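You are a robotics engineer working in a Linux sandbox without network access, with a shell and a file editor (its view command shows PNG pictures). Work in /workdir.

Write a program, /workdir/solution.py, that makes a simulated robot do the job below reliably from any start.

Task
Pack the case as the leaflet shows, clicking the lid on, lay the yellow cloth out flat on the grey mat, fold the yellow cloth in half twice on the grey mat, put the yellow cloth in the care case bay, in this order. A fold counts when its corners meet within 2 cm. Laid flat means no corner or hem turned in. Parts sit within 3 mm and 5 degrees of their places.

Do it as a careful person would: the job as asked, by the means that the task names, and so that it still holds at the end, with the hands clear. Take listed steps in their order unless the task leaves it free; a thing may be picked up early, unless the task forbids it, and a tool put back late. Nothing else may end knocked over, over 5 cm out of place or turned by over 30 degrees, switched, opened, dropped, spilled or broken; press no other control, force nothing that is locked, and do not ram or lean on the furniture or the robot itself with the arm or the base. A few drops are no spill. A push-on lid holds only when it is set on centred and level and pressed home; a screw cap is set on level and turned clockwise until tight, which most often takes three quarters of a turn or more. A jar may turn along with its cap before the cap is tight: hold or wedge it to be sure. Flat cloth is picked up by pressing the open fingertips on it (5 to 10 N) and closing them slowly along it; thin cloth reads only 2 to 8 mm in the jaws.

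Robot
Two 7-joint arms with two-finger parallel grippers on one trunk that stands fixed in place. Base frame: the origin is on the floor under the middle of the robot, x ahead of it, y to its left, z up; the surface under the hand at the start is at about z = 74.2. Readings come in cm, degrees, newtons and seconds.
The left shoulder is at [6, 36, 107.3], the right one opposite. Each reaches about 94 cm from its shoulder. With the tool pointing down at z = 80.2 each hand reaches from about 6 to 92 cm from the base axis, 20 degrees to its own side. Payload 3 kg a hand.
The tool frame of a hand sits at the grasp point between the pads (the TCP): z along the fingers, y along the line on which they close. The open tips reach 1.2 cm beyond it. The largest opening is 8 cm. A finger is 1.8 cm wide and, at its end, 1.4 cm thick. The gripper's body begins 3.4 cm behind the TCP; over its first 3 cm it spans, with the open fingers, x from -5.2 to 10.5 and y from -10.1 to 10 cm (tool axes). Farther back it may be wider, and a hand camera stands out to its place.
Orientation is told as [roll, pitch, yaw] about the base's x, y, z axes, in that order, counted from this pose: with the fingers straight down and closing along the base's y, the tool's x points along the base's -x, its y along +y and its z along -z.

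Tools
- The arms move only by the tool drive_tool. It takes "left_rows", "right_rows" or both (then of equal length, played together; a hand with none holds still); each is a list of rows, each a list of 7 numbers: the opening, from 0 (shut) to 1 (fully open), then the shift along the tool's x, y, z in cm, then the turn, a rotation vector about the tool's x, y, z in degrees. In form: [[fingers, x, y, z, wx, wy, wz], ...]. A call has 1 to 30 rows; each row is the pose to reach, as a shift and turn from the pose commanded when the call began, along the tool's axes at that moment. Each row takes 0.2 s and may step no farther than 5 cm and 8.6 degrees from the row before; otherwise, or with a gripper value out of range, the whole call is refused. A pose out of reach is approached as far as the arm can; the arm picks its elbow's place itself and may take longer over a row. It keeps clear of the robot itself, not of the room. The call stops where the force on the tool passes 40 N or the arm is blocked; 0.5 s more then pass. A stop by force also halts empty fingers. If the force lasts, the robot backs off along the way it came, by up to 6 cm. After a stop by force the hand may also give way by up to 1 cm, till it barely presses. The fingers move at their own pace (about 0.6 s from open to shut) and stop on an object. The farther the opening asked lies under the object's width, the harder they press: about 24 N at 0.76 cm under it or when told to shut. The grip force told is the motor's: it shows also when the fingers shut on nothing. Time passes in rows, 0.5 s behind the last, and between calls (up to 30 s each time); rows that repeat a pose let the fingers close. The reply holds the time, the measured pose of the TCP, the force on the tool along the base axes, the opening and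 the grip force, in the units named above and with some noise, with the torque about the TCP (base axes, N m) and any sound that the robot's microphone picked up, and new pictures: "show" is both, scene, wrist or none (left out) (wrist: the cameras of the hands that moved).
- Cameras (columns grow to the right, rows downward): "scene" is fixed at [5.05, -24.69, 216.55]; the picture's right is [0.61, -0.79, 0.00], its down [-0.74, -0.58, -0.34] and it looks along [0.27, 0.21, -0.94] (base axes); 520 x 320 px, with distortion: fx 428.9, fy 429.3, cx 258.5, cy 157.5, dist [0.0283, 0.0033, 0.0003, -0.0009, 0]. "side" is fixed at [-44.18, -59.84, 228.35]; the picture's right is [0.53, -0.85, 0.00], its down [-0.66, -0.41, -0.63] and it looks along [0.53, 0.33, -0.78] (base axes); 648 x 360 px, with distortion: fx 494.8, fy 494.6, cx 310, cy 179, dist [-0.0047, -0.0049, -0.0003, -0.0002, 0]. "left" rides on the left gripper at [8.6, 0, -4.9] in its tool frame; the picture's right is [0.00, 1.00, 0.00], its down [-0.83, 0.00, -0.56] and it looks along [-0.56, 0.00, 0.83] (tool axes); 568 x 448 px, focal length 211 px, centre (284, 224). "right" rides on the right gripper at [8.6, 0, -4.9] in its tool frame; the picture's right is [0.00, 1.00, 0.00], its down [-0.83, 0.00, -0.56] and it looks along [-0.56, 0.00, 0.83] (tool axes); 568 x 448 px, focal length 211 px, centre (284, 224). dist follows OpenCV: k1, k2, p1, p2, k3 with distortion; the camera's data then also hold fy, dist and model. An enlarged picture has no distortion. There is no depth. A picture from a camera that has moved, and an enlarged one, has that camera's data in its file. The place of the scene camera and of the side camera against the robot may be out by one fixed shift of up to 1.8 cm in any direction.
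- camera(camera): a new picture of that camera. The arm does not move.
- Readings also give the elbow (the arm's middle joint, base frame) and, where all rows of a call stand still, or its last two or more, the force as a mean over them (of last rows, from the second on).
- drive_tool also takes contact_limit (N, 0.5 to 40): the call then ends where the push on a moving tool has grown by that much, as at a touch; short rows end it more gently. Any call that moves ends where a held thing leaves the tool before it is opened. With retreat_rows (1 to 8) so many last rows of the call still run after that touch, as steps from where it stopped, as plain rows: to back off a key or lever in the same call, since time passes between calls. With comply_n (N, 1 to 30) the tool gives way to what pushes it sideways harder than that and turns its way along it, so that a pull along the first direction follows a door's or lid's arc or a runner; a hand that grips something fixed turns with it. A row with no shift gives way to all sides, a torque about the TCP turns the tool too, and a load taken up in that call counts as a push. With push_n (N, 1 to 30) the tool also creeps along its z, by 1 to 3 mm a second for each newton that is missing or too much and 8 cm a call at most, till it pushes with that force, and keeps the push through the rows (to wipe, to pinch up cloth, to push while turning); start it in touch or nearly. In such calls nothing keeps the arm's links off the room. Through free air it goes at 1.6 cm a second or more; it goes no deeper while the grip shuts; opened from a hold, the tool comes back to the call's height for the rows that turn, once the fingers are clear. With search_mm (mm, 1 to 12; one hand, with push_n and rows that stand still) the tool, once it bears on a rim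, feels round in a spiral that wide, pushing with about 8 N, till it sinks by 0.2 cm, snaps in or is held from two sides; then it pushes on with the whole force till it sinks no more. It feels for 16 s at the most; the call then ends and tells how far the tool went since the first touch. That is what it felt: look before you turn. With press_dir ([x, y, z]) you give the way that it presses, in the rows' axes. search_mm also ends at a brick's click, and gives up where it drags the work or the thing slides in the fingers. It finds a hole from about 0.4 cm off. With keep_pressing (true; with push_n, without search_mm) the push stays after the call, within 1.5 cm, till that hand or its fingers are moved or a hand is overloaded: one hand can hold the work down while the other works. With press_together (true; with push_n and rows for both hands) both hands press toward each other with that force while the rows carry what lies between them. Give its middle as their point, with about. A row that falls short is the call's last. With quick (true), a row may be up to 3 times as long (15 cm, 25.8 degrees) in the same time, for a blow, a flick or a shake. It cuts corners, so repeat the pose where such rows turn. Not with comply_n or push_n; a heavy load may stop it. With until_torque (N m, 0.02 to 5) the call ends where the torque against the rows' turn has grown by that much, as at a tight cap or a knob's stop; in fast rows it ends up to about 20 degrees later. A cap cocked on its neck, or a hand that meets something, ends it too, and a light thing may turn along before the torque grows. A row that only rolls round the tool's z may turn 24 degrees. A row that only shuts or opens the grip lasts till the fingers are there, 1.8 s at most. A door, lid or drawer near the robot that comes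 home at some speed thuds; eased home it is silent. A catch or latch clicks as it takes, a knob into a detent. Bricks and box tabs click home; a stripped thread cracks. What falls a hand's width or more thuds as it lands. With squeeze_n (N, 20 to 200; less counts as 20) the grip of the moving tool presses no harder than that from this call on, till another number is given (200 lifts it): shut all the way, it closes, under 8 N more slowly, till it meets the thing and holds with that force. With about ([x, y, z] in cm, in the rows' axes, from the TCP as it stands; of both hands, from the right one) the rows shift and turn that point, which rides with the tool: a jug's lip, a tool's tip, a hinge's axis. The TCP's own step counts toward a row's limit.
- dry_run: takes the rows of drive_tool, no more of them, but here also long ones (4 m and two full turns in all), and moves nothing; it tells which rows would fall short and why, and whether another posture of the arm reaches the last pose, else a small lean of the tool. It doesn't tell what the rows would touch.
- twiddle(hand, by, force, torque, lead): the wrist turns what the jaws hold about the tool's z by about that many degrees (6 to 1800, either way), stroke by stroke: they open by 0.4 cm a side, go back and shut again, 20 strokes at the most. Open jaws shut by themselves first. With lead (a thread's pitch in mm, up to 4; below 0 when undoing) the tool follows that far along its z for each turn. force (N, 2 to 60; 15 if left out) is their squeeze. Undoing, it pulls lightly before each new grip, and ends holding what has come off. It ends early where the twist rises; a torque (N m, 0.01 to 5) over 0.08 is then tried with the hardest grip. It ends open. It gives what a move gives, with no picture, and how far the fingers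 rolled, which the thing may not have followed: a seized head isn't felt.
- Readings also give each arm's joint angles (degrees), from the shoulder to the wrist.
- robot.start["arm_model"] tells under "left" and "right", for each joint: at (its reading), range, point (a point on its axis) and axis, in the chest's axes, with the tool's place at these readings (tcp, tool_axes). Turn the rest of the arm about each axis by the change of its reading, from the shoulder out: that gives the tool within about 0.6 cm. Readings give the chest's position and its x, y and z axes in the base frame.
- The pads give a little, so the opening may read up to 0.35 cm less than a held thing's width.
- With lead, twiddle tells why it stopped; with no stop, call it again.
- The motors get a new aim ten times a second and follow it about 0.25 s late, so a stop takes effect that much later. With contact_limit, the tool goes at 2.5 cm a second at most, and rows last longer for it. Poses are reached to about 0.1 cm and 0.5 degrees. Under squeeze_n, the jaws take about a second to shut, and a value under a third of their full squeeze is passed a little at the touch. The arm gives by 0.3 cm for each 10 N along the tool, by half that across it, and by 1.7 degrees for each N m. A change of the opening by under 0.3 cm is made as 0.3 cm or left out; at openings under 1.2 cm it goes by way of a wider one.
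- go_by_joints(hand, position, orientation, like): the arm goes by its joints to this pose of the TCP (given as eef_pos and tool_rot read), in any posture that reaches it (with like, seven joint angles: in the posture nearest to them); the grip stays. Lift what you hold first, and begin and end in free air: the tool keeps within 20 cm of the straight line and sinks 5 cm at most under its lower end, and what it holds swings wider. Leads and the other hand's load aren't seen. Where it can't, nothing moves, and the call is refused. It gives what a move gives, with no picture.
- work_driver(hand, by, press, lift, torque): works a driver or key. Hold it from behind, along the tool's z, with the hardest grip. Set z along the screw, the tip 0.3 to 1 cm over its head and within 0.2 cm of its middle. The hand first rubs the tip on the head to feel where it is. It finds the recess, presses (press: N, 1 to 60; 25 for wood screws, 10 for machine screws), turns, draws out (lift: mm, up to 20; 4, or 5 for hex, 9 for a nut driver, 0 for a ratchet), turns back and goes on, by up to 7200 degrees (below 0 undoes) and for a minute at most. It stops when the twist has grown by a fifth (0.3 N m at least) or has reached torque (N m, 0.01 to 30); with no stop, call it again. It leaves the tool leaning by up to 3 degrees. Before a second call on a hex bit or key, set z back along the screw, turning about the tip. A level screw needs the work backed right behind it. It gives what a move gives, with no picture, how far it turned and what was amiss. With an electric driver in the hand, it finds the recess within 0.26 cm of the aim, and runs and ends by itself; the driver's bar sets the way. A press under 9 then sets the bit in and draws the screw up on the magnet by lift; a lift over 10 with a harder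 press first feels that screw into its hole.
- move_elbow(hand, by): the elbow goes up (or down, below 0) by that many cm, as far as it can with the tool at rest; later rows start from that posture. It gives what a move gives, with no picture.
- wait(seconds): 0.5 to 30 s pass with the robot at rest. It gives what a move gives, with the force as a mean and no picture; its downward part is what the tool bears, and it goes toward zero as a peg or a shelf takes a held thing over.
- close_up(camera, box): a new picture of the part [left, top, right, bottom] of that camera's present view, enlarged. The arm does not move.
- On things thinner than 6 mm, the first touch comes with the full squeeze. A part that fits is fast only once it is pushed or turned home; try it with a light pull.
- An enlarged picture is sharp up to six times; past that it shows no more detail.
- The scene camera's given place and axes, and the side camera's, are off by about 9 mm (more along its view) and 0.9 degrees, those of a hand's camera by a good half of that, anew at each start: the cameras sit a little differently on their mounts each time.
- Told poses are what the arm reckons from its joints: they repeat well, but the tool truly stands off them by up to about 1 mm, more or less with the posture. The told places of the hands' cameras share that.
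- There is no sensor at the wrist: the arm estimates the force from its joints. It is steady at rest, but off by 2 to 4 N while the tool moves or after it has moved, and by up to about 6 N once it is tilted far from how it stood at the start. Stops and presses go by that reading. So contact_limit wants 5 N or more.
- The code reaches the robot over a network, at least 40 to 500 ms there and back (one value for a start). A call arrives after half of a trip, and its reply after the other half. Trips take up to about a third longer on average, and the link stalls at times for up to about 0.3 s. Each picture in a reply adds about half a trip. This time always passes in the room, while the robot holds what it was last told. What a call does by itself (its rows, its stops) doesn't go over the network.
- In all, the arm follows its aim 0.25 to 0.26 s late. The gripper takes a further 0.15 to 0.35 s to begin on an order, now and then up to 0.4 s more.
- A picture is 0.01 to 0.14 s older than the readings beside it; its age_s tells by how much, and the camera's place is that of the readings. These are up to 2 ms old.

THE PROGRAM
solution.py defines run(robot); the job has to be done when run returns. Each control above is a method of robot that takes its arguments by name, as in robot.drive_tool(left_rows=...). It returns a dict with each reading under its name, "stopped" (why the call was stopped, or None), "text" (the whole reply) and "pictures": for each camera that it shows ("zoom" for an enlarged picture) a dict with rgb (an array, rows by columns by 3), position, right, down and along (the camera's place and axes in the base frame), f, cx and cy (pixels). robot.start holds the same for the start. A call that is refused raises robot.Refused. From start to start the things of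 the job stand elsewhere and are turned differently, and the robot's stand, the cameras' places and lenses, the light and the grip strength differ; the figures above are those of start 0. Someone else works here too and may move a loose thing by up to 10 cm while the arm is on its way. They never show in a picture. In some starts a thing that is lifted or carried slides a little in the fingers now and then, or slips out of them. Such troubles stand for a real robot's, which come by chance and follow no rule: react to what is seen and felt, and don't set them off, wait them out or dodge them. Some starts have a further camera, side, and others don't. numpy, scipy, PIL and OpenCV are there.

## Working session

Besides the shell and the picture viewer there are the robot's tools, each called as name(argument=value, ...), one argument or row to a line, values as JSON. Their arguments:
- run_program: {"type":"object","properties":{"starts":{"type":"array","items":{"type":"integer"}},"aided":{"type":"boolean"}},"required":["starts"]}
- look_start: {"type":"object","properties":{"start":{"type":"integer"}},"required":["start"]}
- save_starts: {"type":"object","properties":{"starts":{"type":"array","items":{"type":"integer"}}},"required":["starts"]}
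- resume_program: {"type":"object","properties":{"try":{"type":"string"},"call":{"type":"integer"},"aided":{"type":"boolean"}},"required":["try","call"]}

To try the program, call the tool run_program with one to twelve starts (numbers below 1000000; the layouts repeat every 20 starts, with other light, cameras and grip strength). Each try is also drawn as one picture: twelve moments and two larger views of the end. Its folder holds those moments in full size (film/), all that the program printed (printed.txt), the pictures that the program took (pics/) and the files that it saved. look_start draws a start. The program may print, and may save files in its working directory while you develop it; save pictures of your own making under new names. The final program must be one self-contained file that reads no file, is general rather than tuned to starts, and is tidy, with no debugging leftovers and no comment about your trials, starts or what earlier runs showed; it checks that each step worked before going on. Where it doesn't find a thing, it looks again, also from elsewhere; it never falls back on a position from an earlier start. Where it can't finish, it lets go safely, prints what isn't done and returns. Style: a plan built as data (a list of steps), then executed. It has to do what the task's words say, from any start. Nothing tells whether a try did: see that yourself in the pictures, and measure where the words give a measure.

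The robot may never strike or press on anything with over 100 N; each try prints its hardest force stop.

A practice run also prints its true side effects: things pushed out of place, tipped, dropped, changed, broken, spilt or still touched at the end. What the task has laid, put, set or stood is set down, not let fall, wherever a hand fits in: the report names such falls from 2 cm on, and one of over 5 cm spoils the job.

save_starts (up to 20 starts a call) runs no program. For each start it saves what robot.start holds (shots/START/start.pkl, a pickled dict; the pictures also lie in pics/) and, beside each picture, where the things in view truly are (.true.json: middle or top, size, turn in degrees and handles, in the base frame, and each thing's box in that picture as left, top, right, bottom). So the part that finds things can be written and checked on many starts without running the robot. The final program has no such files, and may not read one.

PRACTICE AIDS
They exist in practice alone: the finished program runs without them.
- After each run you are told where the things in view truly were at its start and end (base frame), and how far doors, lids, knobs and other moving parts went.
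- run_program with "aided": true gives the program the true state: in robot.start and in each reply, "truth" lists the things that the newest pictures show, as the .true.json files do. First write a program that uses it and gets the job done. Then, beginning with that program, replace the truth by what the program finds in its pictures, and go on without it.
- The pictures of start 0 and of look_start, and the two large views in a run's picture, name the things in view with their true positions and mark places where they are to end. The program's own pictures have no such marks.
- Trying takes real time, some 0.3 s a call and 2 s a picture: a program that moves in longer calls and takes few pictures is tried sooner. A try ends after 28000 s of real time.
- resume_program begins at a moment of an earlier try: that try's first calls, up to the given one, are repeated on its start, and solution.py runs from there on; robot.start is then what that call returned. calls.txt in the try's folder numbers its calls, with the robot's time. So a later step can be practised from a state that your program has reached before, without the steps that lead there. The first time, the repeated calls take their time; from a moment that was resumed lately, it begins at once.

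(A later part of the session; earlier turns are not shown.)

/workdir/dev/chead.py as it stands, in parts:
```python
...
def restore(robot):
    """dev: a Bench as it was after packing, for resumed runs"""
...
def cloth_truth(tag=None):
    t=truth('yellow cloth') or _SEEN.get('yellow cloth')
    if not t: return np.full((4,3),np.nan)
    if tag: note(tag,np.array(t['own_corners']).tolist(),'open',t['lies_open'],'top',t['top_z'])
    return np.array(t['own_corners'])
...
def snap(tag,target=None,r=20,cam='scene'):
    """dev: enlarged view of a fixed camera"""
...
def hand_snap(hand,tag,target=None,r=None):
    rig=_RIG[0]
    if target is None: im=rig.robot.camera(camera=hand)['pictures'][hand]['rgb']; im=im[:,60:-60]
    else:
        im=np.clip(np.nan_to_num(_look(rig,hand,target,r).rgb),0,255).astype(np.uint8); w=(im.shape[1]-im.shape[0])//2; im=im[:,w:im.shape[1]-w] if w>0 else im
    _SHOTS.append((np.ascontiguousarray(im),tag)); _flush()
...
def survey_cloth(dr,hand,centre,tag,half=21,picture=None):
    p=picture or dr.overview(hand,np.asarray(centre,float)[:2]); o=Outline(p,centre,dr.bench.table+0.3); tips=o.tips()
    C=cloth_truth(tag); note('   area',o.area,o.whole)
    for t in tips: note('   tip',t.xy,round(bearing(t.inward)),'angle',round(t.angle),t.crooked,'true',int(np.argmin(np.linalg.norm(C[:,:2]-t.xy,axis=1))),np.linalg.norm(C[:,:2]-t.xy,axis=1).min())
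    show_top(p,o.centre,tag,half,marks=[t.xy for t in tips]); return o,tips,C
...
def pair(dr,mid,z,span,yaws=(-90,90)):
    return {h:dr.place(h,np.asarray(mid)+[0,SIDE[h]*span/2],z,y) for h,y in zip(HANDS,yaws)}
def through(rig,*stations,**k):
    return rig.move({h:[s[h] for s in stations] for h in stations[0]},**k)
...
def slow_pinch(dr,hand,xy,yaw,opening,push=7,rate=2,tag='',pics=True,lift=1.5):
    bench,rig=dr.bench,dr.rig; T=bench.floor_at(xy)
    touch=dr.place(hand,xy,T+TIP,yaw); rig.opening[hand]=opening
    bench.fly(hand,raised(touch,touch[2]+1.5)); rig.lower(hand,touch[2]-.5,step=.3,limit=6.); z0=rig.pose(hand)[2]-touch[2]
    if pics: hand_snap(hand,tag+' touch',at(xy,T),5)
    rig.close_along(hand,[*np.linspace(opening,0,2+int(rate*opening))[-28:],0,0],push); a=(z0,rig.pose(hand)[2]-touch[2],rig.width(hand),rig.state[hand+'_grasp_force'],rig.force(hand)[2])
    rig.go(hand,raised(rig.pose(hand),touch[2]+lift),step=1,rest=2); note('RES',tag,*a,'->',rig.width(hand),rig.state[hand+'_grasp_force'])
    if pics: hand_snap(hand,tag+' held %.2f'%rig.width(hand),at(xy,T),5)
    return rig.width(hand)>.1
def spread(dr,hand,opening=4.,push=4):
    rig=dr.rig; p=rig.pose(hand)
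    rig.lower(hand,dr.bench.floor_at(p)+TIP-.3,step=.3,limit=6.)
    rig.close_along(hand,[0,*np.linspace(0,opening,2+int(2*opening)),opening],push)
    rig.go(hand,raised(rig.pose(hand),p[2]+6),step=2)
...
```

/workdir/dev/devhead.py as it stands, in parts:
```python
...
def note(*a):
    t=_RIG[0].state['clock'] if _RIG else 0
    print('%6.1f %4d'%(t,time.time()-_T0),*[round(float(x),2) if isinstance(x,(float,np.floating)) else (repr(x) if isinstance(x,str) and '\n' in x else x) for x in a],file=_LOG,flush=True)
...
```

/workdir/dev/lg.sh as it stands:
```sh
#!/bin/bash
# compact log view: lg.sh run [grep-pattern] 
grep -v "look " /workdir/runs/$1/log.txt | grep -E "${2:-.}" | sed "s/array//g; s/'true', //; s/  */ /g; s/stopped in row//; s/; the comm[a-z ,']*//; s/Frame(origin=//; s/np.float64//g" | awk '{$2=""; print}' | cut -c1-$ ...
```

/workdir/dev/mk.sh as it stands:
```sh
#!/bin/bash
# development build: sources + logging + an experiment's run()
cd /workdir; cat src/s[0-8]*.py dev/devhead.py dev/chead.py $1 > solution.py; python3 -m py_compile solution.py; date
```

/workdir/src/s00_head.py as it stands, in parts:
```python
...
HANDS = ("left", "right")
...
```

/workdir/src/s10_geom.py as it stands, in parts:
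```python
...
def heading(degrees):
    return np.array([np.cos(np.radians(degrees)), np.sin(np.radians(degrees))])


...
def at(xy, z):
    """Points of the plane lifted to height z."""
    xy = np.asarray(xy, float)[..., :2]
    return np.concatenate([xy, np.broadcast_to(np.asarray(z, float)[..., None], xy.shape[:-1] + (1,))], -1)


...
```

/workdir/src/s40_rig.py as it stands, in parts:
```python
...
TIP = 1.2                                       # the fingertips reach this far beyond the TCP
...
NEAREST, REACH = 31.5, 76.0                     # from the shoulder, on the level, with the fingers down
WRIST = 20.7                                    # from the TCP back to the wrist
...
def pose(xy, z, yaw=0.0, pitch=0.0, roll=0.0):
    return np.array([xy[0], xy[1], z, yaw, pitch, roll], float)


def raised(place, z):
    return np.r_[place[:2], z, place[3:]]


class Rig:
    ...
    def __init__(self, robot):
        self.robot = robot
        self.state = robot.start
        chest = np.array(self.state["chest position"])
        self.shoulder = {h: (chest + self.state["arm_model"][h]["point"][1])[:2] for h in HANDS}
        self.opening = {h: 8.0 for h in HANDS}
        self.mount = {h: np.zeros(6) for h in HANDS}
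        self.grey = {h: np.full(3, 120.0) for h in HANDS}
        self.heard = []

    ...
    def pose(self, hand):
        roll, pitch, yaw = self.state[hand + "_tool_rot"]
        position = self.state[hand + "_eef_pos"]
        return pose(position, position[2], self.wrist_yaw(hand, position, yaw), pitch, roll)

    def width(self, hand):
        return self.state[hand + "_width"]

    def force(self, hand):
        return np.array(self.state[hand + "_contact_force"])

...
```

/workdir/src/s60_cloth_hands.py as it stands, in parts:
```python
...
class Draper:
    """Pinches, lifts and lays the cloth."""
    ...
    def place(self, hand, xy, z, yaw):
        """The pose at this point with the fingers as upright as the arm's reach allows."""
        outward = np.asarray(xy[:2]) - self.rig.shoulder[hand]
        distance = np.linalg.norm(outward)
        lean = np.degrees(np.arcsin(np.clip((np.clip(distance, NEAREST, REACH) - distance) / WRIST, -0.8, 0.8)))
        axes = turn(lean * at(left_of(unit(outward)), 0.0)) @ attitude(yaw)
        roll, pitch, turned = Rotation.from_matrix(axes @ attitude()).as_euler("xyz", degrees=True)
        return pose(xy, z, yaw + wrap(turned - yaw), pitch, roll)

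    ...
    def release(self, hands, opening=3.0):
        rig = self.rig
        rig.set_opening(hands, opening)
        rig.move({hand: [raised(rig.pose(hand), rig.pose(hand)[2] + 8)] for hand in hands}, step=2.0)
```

```bash
cd /workdir && python3 - <<'E'
p='/workdir/src/s60_cloth_hands.py'; s=open(p).read()
s=s.replace('''        lean = np.degrees(np.arcsin(np.clip((np.clip(distance, NEAREST, REACH) - distance) / WRIST, -0.8, 0.8)))
''','''        reach = np.sqrt((REACH + 1) ** 2 - max(z + WRIST - self.rig.shoulder_height, 12) ** 2)
        lean = np.degrees(np.arcsin(np.clip((np.clip(distance, NEAREST, reach) - distance) / WRIST, -0.8, 0.8)))
''')
open(p,'w').write(s)
p='/workdir/src/s40_rig.py'; s=open(p).read()
s=s.replace('''        self.opening = {h: 8.0''','''        self.shoulder_height = chest[2]
        self.opening = {h: 8.0''')
open(p,'w').write(s)
p='/workdir/dev/chead.py'; s=open(p).read()
s=s.replace("rig.force(hand)[2])\n","rig.force(hand)[2],rig.state['stopped'],[k for k in rig.state if 'reach' in k])\n")
open(p,'w').write(s)
E
cat > dev/c1.py <<'E'
TRY='009_start0'
def run(robot):
    bench=restore(robot); rig=bench.rig; dr=Draper(bench); M=bench.mat.origin+[0,1]; T=bench.mat_top
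    if not slow_pinch(dr,'right',np.array([62.03,-19.63])+1.8*heading(105),115,3.,tag='r',pics=False): return
    for k in range(2):
        if slow_pinch(dr,'left',np.array([42.,.61])+2.4*heading(-7),-7,5.,8,1.5,tag='l'): break
    else: return
    S=26.3
    up={h:raised(rig.pose(h),T+16) for h in HANDS}
    r=through(rig,up,pair(dr,M+[15,0],T+33,S),step=3,smooth=True,rest=3); cloth_truth('hung'); note(r,[rig.width(h) for h in HANDS],[rig.force(h) for h in HANDS])
    snap('hung',at(M+[15,0],T+15),25)
    E=(-45,45)
    r=through(rig,pair(dr,M+[15,0],T+29,S),pair(dr,M+[-8,0],T+5,S,E),pair(dr,M+[-13.3,0],T+TIP+.8,S,E),step=3,smooth=True,rest=1); cloth_truth('laid'); note(r,[rig.width(h) for h in HANDS])
    hand_snap('left','l laid',rig.pose('left')[:3],6); hand_snap('right','r laid',rig.pose('right')[:3],6)
    spread(dr,'left',5); dr.release(['right'])
    o,tips,C=survey_cloth(dr,'right',M,'flat')
E
dev/mk.sh dev/c1.py
```

```text
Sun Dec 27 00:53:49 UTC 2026
```

resume_program(
  try="022_start0",
  call=185,
  aided=true,
)

```text
start 0: the program ran to its end; ended at 425 s after 25 calls; force stops 0; side effects: none; picture: runs/025_start0/film.png
truly, at the start (base frame, cm): polish bottle middle [37.8, 37.2, 78.4], turned -79.0 degrees; wax tin middle [44.9, 41.0, 75.8], turned 169.0 degrees; rouge stick middle [46.4, 23.5, 77.0], turned -100.0 degrees; wax brush middle [54.3, 19.7, 77.8], turned 28.0 degrees; red lid middle [35.2, 18.0, 74.6], turned -126.0 degrees; yellow cloth middle [58.6, 31.5, 75.8], its own corners [[55.6, 42.4, 74.1], [55.5, 33.3, 74.1], [69.1, 23.7, 74.1], [48.5, 27.6, 74.1]], 30% lying open; grey mat top [51.0, -3.5, 74.2], turned -90.0 degrees; care case bay top [44.1, -36.0, 74.6], turned -90.0 degrees; pine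 care case middle [48.0, -36.0, 75.7], turned -90.0 degrees; leaflet middle [79.4, -28.9, 87.3], turned -107.0 degrees
truly, at the end (base frame, cm): polish bottle middle [58.0, -27.4, 78.9], turned -80.0 degrees; wax tin middle [58.1, -33.9, 76.4], turned -42.0 degrees; rouge stick middle [58.0, -40.1, 77.6], turned -100.0 degrees; wax brush middle [58.0, -44.9, 78.4], turned -22.0 degrees; red lid middle [58.1, -33.9, 77.9], turned -126.0 degrees; yellow cloth middle [49.2, -1.8, 74.4], its own corners [[36.1, -16.8, 75.9], [64.6, -14.2, 75.0], [61.9, 15.0, 74.3], [36.2, 10.0, 74.3]], 92% lying open; grey mat top [51.0, -3.5, 74.2], turned -90.0 degrees; care case bay top [44.1, -36.0, 74.6], turned -90.0 degrees; leaflet middle [79.4, -28.9, 87.3], turned -107.0 degrees
```

```bash
cd /workdir; dev/lg.sh 025_start0 . 250; tail -1 runs/025_start0/calls.txt
```

```text
367.4  restored 009_start0 ([50.92, -3.45]), yaw=0.0)
378.2  RES r 0.14 0.12 0.16 23.8 6.3 None [] -> 0.16 24.3
395.7  RES l 0.18 0.15 0.63 3.1 8.0 None [] -> 0.16 23.3
401.3  hung [[65.9, -16.1, 107.4], [66.9, -13.9, 78.4], [68.5, 14.3, 80.4], [66.0, 12.3, 105.5]] open 0.11 top 107.4
401.3  None [0.16, 0.16] [([-0.5, -4.9, -0.2]), ([-0.1, 5.3, -0.7])]
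406.4  laid [[37.2, -16.3, 76.5], [64.7, -14.2, 75.0], [62.7, 15.0, 74.3], [37.0, 11.6, 74.8]] open 0.9 top 76.5
406.4  None [0.18, 0.16]
424.9  flat [[36.1, -16.8, 75.9], [64.6, -14.2, 75.0], [61.9, 15.0, 74.3], [36.2, 10.0, 74.3]] open 0.92 top 75.9
424.9  area 794.7 False
424.9  tip [ 36.36 -17.18] 50 angle 97 0.24 true 0 0.46
424.9  tip [ 64.61 -14.1 ] 141 angle 87 0.06 true 1 0.1
424.9  tip [61.7 14.95] -125 angle 82 0.11 true 2 0.21
424.9  tip [34.76 9.83] -34 angle 94 0.11 true 3 1.45
210 425.1 s close_up
```

View /workdir/runs/025_start0/shots.png

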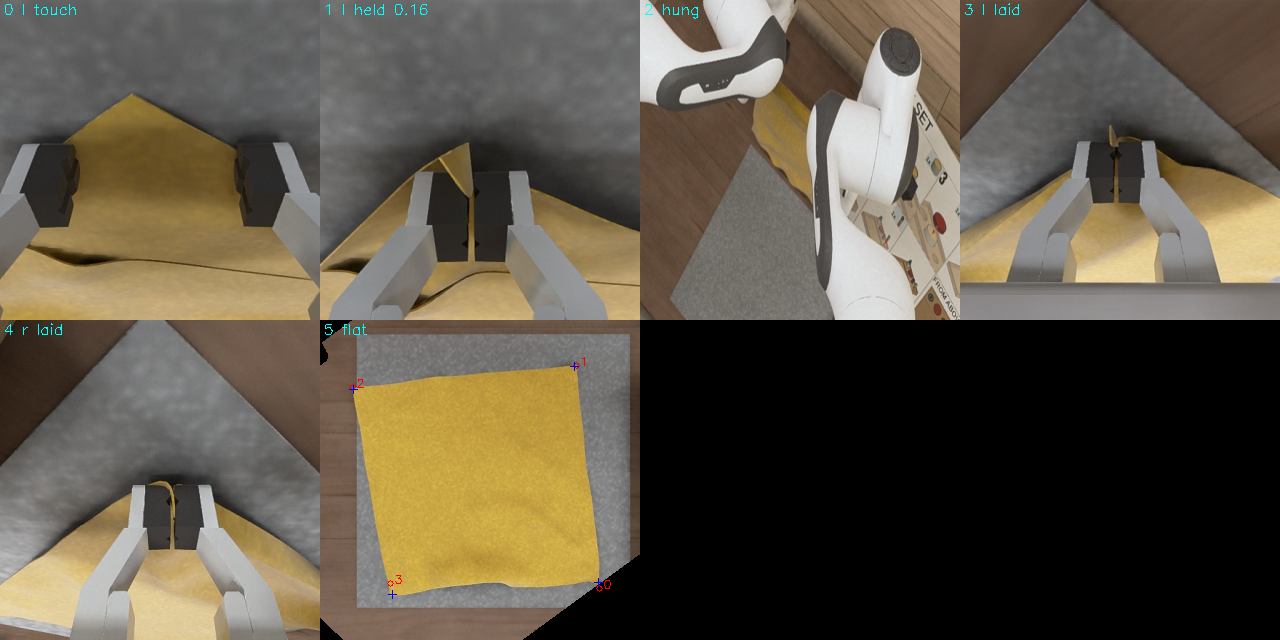

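```bash
cd /workdir && ls && ls src dev && wc -l src/*.py dev/*.py && cat dev/mk.sh
```

```text
__pycache__
dev
pics
runs
shots
solution.py
src
start0
v
dev:
base0.py
base1.py
c1.py
c2.py
c3.py
chead.py
devhead.py
lg.sh
lib.py
mk.sh
t_cal.py
t_case.py
t_col.py
t_held.py
t_holes.py
t_holes2.py
t_ly.py
t_ly2.py
t_ly3.py
t_near.py
t_parts.py
t_side.py
t_tin.py
t_tin2.py
t_v.py
tops.py
util.py
x_dbg.py
x_lie.py
x_pack.py

src:
s00_head.py
s10_geom.py
s20_parts.py
s30_cloth.py
s40_rig.py
s45_bench.py
s50_pack.py
s60_cloth_hands.py
    20 src/s00_head.py
   236 src/s10_geom.py
   287 src/s20_parts.py
    69 src/s30_cloth.py
   183 src/s40_rig.py
   156 src/s45_bench.py
   415 src/s50_pack.py
    48 src/s60_cloth_hands.py
    25 dev/base0.py
    78 dev/base1.py
    16 dev/c1.py
    17 dev/c2.py
    26 dev/c3.py
   104 dev/chead.py
    40 dev/devhead.py
    17 dev/lib.py
    13 dev/t_cal.py
    31 dev/t_case.py
    30 dev/t_col.py
    13 dev/t_held.py
    15 dev/t_holes.py
    23 dev/t_holes2.py
     6 dev/t_ly.py
    23 dev/t_ly2.py
    12 dev/t_ly3.py
     9 dev/t_near.py
    24 dev/t_parts.py
    16 dev/t_side.py
    17 dev/t_tin.py
     7 dev/t_tin2.py
     8 dev/t_v.py
    12 dev/tops.py
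    34 dev/util.py
    16 dev/x_dbg.py
    17 dev/x_lie.py
    10 dev/x_pack.py
  2073 total
#!/bin/bash
# development build: sources + logging + an experiment's run()
cd /workdir; cat src/s[0-8]*.py dev/devhead.py dev/chead.py $1 > solution.py; python3 -m py_compile solution.py; date
```

```bash
cd /workdir && cat src/s00_head.py src/s10_geom.py src/s30_cloth.py
```

```text
"""Pack a care case, then lay out, fold and stow its cloth, with two arms.

All lengths are in cm and all angles in degrees, in the robot's base frame.
The hand cameras are calibrated on the mat first; everything else is found in their pictures.
"""
from dataclasses import dataclass

import cv2
import numpy as np
from scipy import ndimage, optimize
from scipy.spatial.transform import Rotation

HANDS = ("left", "right")
UP = np.array([0.0, 0.0, 1.0])


class Trouble(Exception):
    """A step cannot be completed."""


# ---------------------------------------------------------------- geometry and pictures

def unit(v):
    v = np.asarray(v, float)
    return v / max(np.linalg.norm(v), 1e-9)


def heading(degrees):
    return np.array([np.cos(np.radians(degrees)), np.sin(np.radians(degrees))])


def bearing(v):
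    return float(np.degrees(np.arctan2(v[1], v[0])))


def wrap(degrees, period=360.0):
    return (degrees + period / 2) % period - period / 2


def left_of(v):
    return np.array([-v[1], v[0]])


def at(xy, z):
    """Points of the plane lifted to height z."""
    xy = np.asarray(xy, float)[..., :2]
    return np.concatenate([xy, np.broadcast_to(np.asarray(z, float)[..., None], xy.shape[:-1] + (1,))], -1)


def turn(vector_degrees):
    return Rotation.from_rotvec(np.asarray(vector_degrees, float), degrees=True).as_matrix()


def attitude(yaw=0.0, pitch=0.0, roll=0.0):
    """Tool axes (as columns) for the robot's roll, pitch and yaw; all zero is fingers down."""
    return Rotation.from_euler("xyz", [roll, pitch, yaw], degrees=True).as_matrix() @ np.diag([-1.0, 1.0, -1.0])


@dataclass
class Frame:
    """A place and a direction on the table."""
    origin: np.ndarray
    yaw: float

    def world(self, ahead, left):
        return self.origin + np.multiply.outer(ahead, heading(self.yaw)) + np.multiply.outer(left, heading(self.yaw + 90))

    def local(self, xy):
        d = np.asarray(xy, float)[..., :2] - self.origin
        return np.stack([d @ heading(self.yaw), d @ heading(self.yaw + 90)], -1)


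class Picture:
    """A hand camera's picture.

    `mount` corrects the told camera pose by a shift and a turn in camera axes.
    `grey` is the mat's colour in this camera and sets the white balance.
    """

    def __init__(self, data, mount=np.zeros(6), grey=np.full(3, 120.0)):
        self.rgb = np.asarray(data["rgb"], np.float32) * (120 / grey).astype(np.float32)
        self.f, self.centre = float(data["f"]), np.array([data["cx"], data["cy"]], float) - 0.5
        self.told_position = np.array(data["position"], float)
        self.told_axes = np.array([data["right"], data["down"], data["along"]], float).T
        self.remount(mount)

    def remount(self, mount):
        self.position = self.told_position + self.told_axes @ mount[:3]
        self.axes = self.told_axes @ turn(mount[3:])
        return self

    def pixels(self, points):
        d = (np.asarray(points, float) - self.position) @ self.axes
        return self.centre + self.f * d[..., :2] / np.maximum(d[..., 2:], 1e-3)

    def on_plane(self, pixels, z):
        d = at((np.asarray(pixels, float) - self.centre) / self.f, 1.0) @ self.axes.T
        return (self.position + d * ((z - self.position[2]) / d[..., 2])[..., None])[..., :2]

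    def colours(self, points, image=None):
        """What the picture shows at these points in space; NaN outside it."""
        image = self.rgb if image is None else image
        uv = self.pixels(points).astype(np.float32)
        flat = uv.reshape(-1, 2)
        rows = np.resize(flat, (-(-len(flat) // 1024), 1024, 2))
        out = cv2.remap(image, rows, None, cv2.INTER_LINEAR, borderMode=cv2.BORDER_REPLICATE)
        out = out.reshape((-1,) + image.shape[2:])[:len(flat)]
        out[((flat < 0) | (flat > np.array(image.shape[1::-1]) - 1)).any(1)] = np.nan
        return out.reshape(uv.shape[:-1] + image.shape[2:])

    def hide(self, corners, margin):
        """Blanks the convex solid with these corners, widened by `margin` degrees."""
        mask = np.zeros(self.rgb.shape[:2], np.uint8)
        hull = cv2.convexHull(np.clip(self.pixels(corners), -2e4, 2e4).round().astype(np.int32))
        cv2.fillConvexPoly(mask, hull, 1)
        cv2.polylines(mask, [hull], True, 1, 1 + int(2 * self.f * np.radians(margin)))
        self.rgb[mask > 0] = np.nan

    def tones(self):
        """Per pixel, as logarithms: brightness against the mat, red against green, blue against green."""
        red, green, blue = np.moveaxis(np.log(blurred(self.rgb, 0.7) / 120 + 0.04), -1, 0)
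        return np.dstack([green, red - green, blue - green])


class Grid:
    """A square patch of the table as an image: rows run along x, columns along y."""

    def __init__(self, centre, half, density):
        self.density, self.size = density, int(round(2 * half * density))
        self.corner = np.asarray(centre, float)[:2] - (self.size - 1) / 2 / density

    def places(self, cells=None):
        if cells is None:
            cells = np.stack(np.meshgrid(np.arange(self.size), np.arange(self.size), indexing="ij"), -1)
        return self.corner + np.asarray(cells, float) / self.density

    def cells(self, xy):
        return (np.asarray(xy, float)[..., :2] - self.corner) * self.density

    def view(self, picture, z, image=None):
        return picture.colours(at(self.places(), z), image)


def box_corners(xs, ys, zs):
    return np.array([(x, y, z) for x in xs for y in ys for z in zs], float)


def blurred(image, sigma):
    return cv2.GaussianBlur(image, (0, 0), sigma)


def warmth(rgb):
    """Red against blue, whatever the brightness: low on grey, high on wood."""
    return (rgb[..., 0] - rgb[..., 2]) / (rgb[..., 0] + rgb[..., 2] + 10)


def peak(score):
    """The place of the highest score, to a fraction of a cell."""
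    cell = np.array(np.unravel_index(np.argmax(score), score.shape))
    place = cell.astype(float)
    for axis, step in enumerate(np.eye(2, dtype=int)):
        if 0 < cell[axis] < score.shape[axis] - 1:
            a, b, c = score[tuple(cell - step)], score[tuple(cell)], score[tuple(cell + step)]
            place[axis] += np.clip(0.5 * (a - c) / min(a - 2 * b + c, -1e-9), -0.5, 0.5)
    return place, float(score[tuple(cell)])


def find_rectangle(contrast, grid, length, width, yaws):
    """The rectangle that is high in `contrast` within and low just outside, with its weakest side's step."""
    contrast = np.nan_to_num(contrast, nan=float(np.nanmedian(contrast))).astype(np.float32)
    stencil = Grid((0, 0), np.hypot(length, width) / 2 + 2.5, grid.density)
    stencil.size |= 1
    offsets = stencil.places() - stencil.places().mean((0, 1))
    best = (-np.inf, None, 0.0)
    for yaw in yaws:
        local = Frame(np.zeros(2), yaw).local(offsets)
        sides = []
        for axis, sign in ((0, 1), (0, -1), (1, 1), (1, -1)):
            out = sign * local[..., axis] - (length, width)[axis] / 2
            kernel = -out * np.exp(-out ** 2 / 1.2) * (np.abs(local[..., 1 - axis]) < (width, length)[axis] / 2)
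            kernel = np.where(kernel > 0, kernel / kernel[kernel > 0].sum(), -kernel / kernel[kernel < 0].sum())
            sides.append(cv2.filter2D(contrast, -1, kernel.astype(np.float32), borderType=cv2.BORDER_REPLICATE))
        cell, score = peak(np.mean(sides, 0) + np.min(sides, 0))
        if score > best[0]:
            weakest = float(np.min(sides, 0)[tuple(np.round(cell).astype(int))])
            best = (score, Frame(grid.places(cell), float(yaw)), weakest)
    return best[1], best[2]


# ---------------------------------------------------------------- the mat and the camera mounts

MAT_SIDE = 36.0
MAT_THICKNESS = 0.2


def find_mat(picture, z):
    grid = Grid(picture.position, 60, 2.5)
    grey = -np.clip(warmth(grid.view(picture, z)), -0.3, 0.35)
    mat, _ = find_rectangle(grey, grid, MAT_SIDE, MAT_SIDE, np.arange(-44, 46, 3))
    mat, step = find_rectangle(grey, grid, MAT_SIDE, MAT_SIDE, mat.yaw + np.arange(-2, 2.1, 0.5))
    return mat if step > 0.04 else None


def mat_landmarks(pictures, mat, z):
    """Spots of the mat's grain that are seen in several pictures: (spot, picture, pixel) triples."""
    grid = Grid(mat.origin, 24, 6)
    patch, reach = 15, 24
    grains = []
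    for picture in pictures:
        grey = np.log(picture.rgb.mean(2) + 10)
        view = grid.view(picture, z, grey)
        view = np.nan_to_num(view, nan=float(np.nanmean(view)))
        grains.append(np.clip(blurred(view, 0.8) - blurred(view, 4), -0.06, 0.06))
    sightings, spots = [], 0
    for first, grain in enumerate(grains):
        for ahead in np.arange(-14, 14.1, 4.6):
            for left in np.arange(-14, 14.1, 4.6):
                r, c = np.round(grid.cells(mat.world(ahead, left))).astype(int)
                sample = grain[r - patch:r + patch + 1, c - patch:c + patch + 1]
                if min(r, c) < patch + reach or sample.std() < 0.003:
                    continue
                seen = [(first, np.array([r, c], float))]
                for other in range(first + 1, len(grains)):
                    area = grains[other][r - patch - reach:r + patch + reach + 1, c - patch - reach:c + patch + reach + 1]
                    cell, likeness = peak(cv2.matchTemplate(area, sample, cv2.TM_CCOEFF_NORMED))
                    if likeness > 0.6:
                        seen.append((other, cell + [r - reach, c - reach]))
                if len(seen) > 1:
                    sightings += [(spots, i, pictures[i].pixels(at(grid.places(cell), z))) for i, cell in seen]
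                    spots += 1
    return sightings


def calibrate(pictures, mat, z):
    """The mount correction of one camera under which its pictures of the mat agree, and the error left."""
    mount, error = np.zeros(6), np.inf
    for _ in range(2):
        sightings = mat_landmarks([p.remount(mount) for p in pictures], mat, z)
        if len(sightings) < 60:
            return mount, np.inf
        spot, shown_in, pixel = (np.array(column) for column in zip(*sightings))
        origin = np.unique(spot, return_index=True)[1][spot]
        later = origin != np.arange(len(spot))

        def gaps(trial):
            places = np.zeros((len(spot), 2))
            for i, picture in enumerate(pictures):
                places[shown_in == i] = picture.remount(trial).on_plane(pixel[shown_in == i], z)
            return (places - places[origin])[later].ravel()

        for scale in (0.5, 0.05):
            mount = optimize.least_squares(lambda m: np.r_[gaps(m), 0.03 * m], mount, loss="cauchy", f_scale=scale).x
        error = float(np.median(np.abs(gaps(mount))))
    return mount, error


# ---------------------------------------------------------------- the cloth as pictures show it

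def yellowness(tones):
    """From 0 to 1: how far a colour lies from the table's, the mat's and the case's toward the cloth's."""
    return np.clip((-tones[..., 2] - 0.30) / 0.3, 0, 1) * (tones[..., 1] > 0.05) * (tones[..., 1] < 0.36)


def cloth_places(pictures, centre, z):
    """Places at height z, half a cm apart, of the largest patch that is yellow in all these pictures."""
    grid = Grid(centre, 50, 2)
    votes = np.array([grid.view(p, z, yellowness(p.tones()).astype(np.float32)) for p in pictures])
    yellow = (np.nan_to_num(votes, nan=1).min(0) > 0.5) & np.isfinite(votes).any(0)
    labels, count = ndimage.label(ndimage.binary_opening(yellow))
    if not count:
        return np.zeros((0, 2))
    return grid.places()[labels == 1 + np.argmax(np.bincount(labels.ravel())[1:])]


@dataclass
class Tip:
    """A point of the cloth's outline: the way into the cloth, the angle there, and how crooked its two sides are."""
    xy: np.ndarray
    inward: np.ndarray
    angle: float
    crooked: float


class Outline:
    """The cloth's outline at height z, as places 0.2 cm apart, counterclockwise."""
    STEP = 0.2

    def __init__(self, picture, centre, z, half=30.0):
        self.grid = Grid(centre, half, 10)
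        yellow = self.grid.view(picture, z, yellowness(picture.tones()).astype(np.float32))
        labels, count = ndimage.label(ndimage.binary_opening(np.nan_to_num(yellow) > 0.5, iterations=2))
        if not count:
            raise Trouble("the cloth is not in the picture")
        self.mask = ndimage.binary_fill_holes(labels == 1 + np.argmax(np.bincount(labels.ravel())[1:]))
        self.area = self.mask.sum() / self.grid.density ** 2
        self.centre = self.grid.places(ndimage.center_of_mass(self.mask))
        unseen = np.isnan(yellow)
        unseen[[0, -1]] = unseen[:, [0, -1]] = True
        self.whole = not (ndimage.binary_dilation(self.mask, iterations=4) & unseen).any()
        contour = max(cv2.findContours(self.mask.astype(np.uint8), cv2.RETR_EXTERNAL, cv2.CHAIN_APPROX_NONE)[0], key=len)
        points = ndimage.gaussian_filter1d(self.grid.places(contour[:, 0, ::-1]), 1.5, axis=0, mode="wrap")
        if np.sum(points[:, 0] * np.roll(points[:, 1], -1) - points[:, 1] * np.roll(points[:, 0], -1)) < 0:
            points = points[::-1]
        run = np.r_[0, np.cumsum(np.linalg.norm(points - np.roll(points, -1, 0), axis=1))]
        marks = np.arange(0, run[-1], self.STEP)
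        self.points = np.stack([np.interp(marks, run[:-1], column, period=run[-1]) for column in points.T], 1)

    def stretch(self, index, start, end):
        """The outline from `start` to `end` cm beyond this point."""
        return self.points[(index + np.arange(round(start / self.STEP), round(end / self.STEP) + 1)) % len(self.points)]

    def tips(self, side=4.0):
        """The points where the outline turns sharply."""
        reach = round(2.0 / self.STEP)
        before, after = self.points - np.roll(self.points, reach, 0), np.roll(self.points, -reach, 0) - self.points
        turning = np.degrees(np.arctan2(before[:, 0] * after[:, 1] - before[:, 1] * after[:, 0], (before * after).sum(1)))
        tips = []
        for index in np.flatnonzero((turning > 35) & (turning == ndimage.maximum_filter1d(turning, 2 * reach + 1, mode="wrap"))):
            sides = [self.stretch(index, -side, -0.8)[::-1], self.stretch(index, 0.8, side)]
            ways = [unit(np.polyfit(np.arange(len(points)), points, 1)[0]) for points in sides]
            crooked = max(np.ptp(points @ left_of(way)) for points, way in zip(sides, ways))
            tips.append(Tip(self.points[index], unit(sum(ways)), wrap(bearing(ways[0]) - bearing(ways[1]) - 180) + 180, crooked))
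        return tips
```

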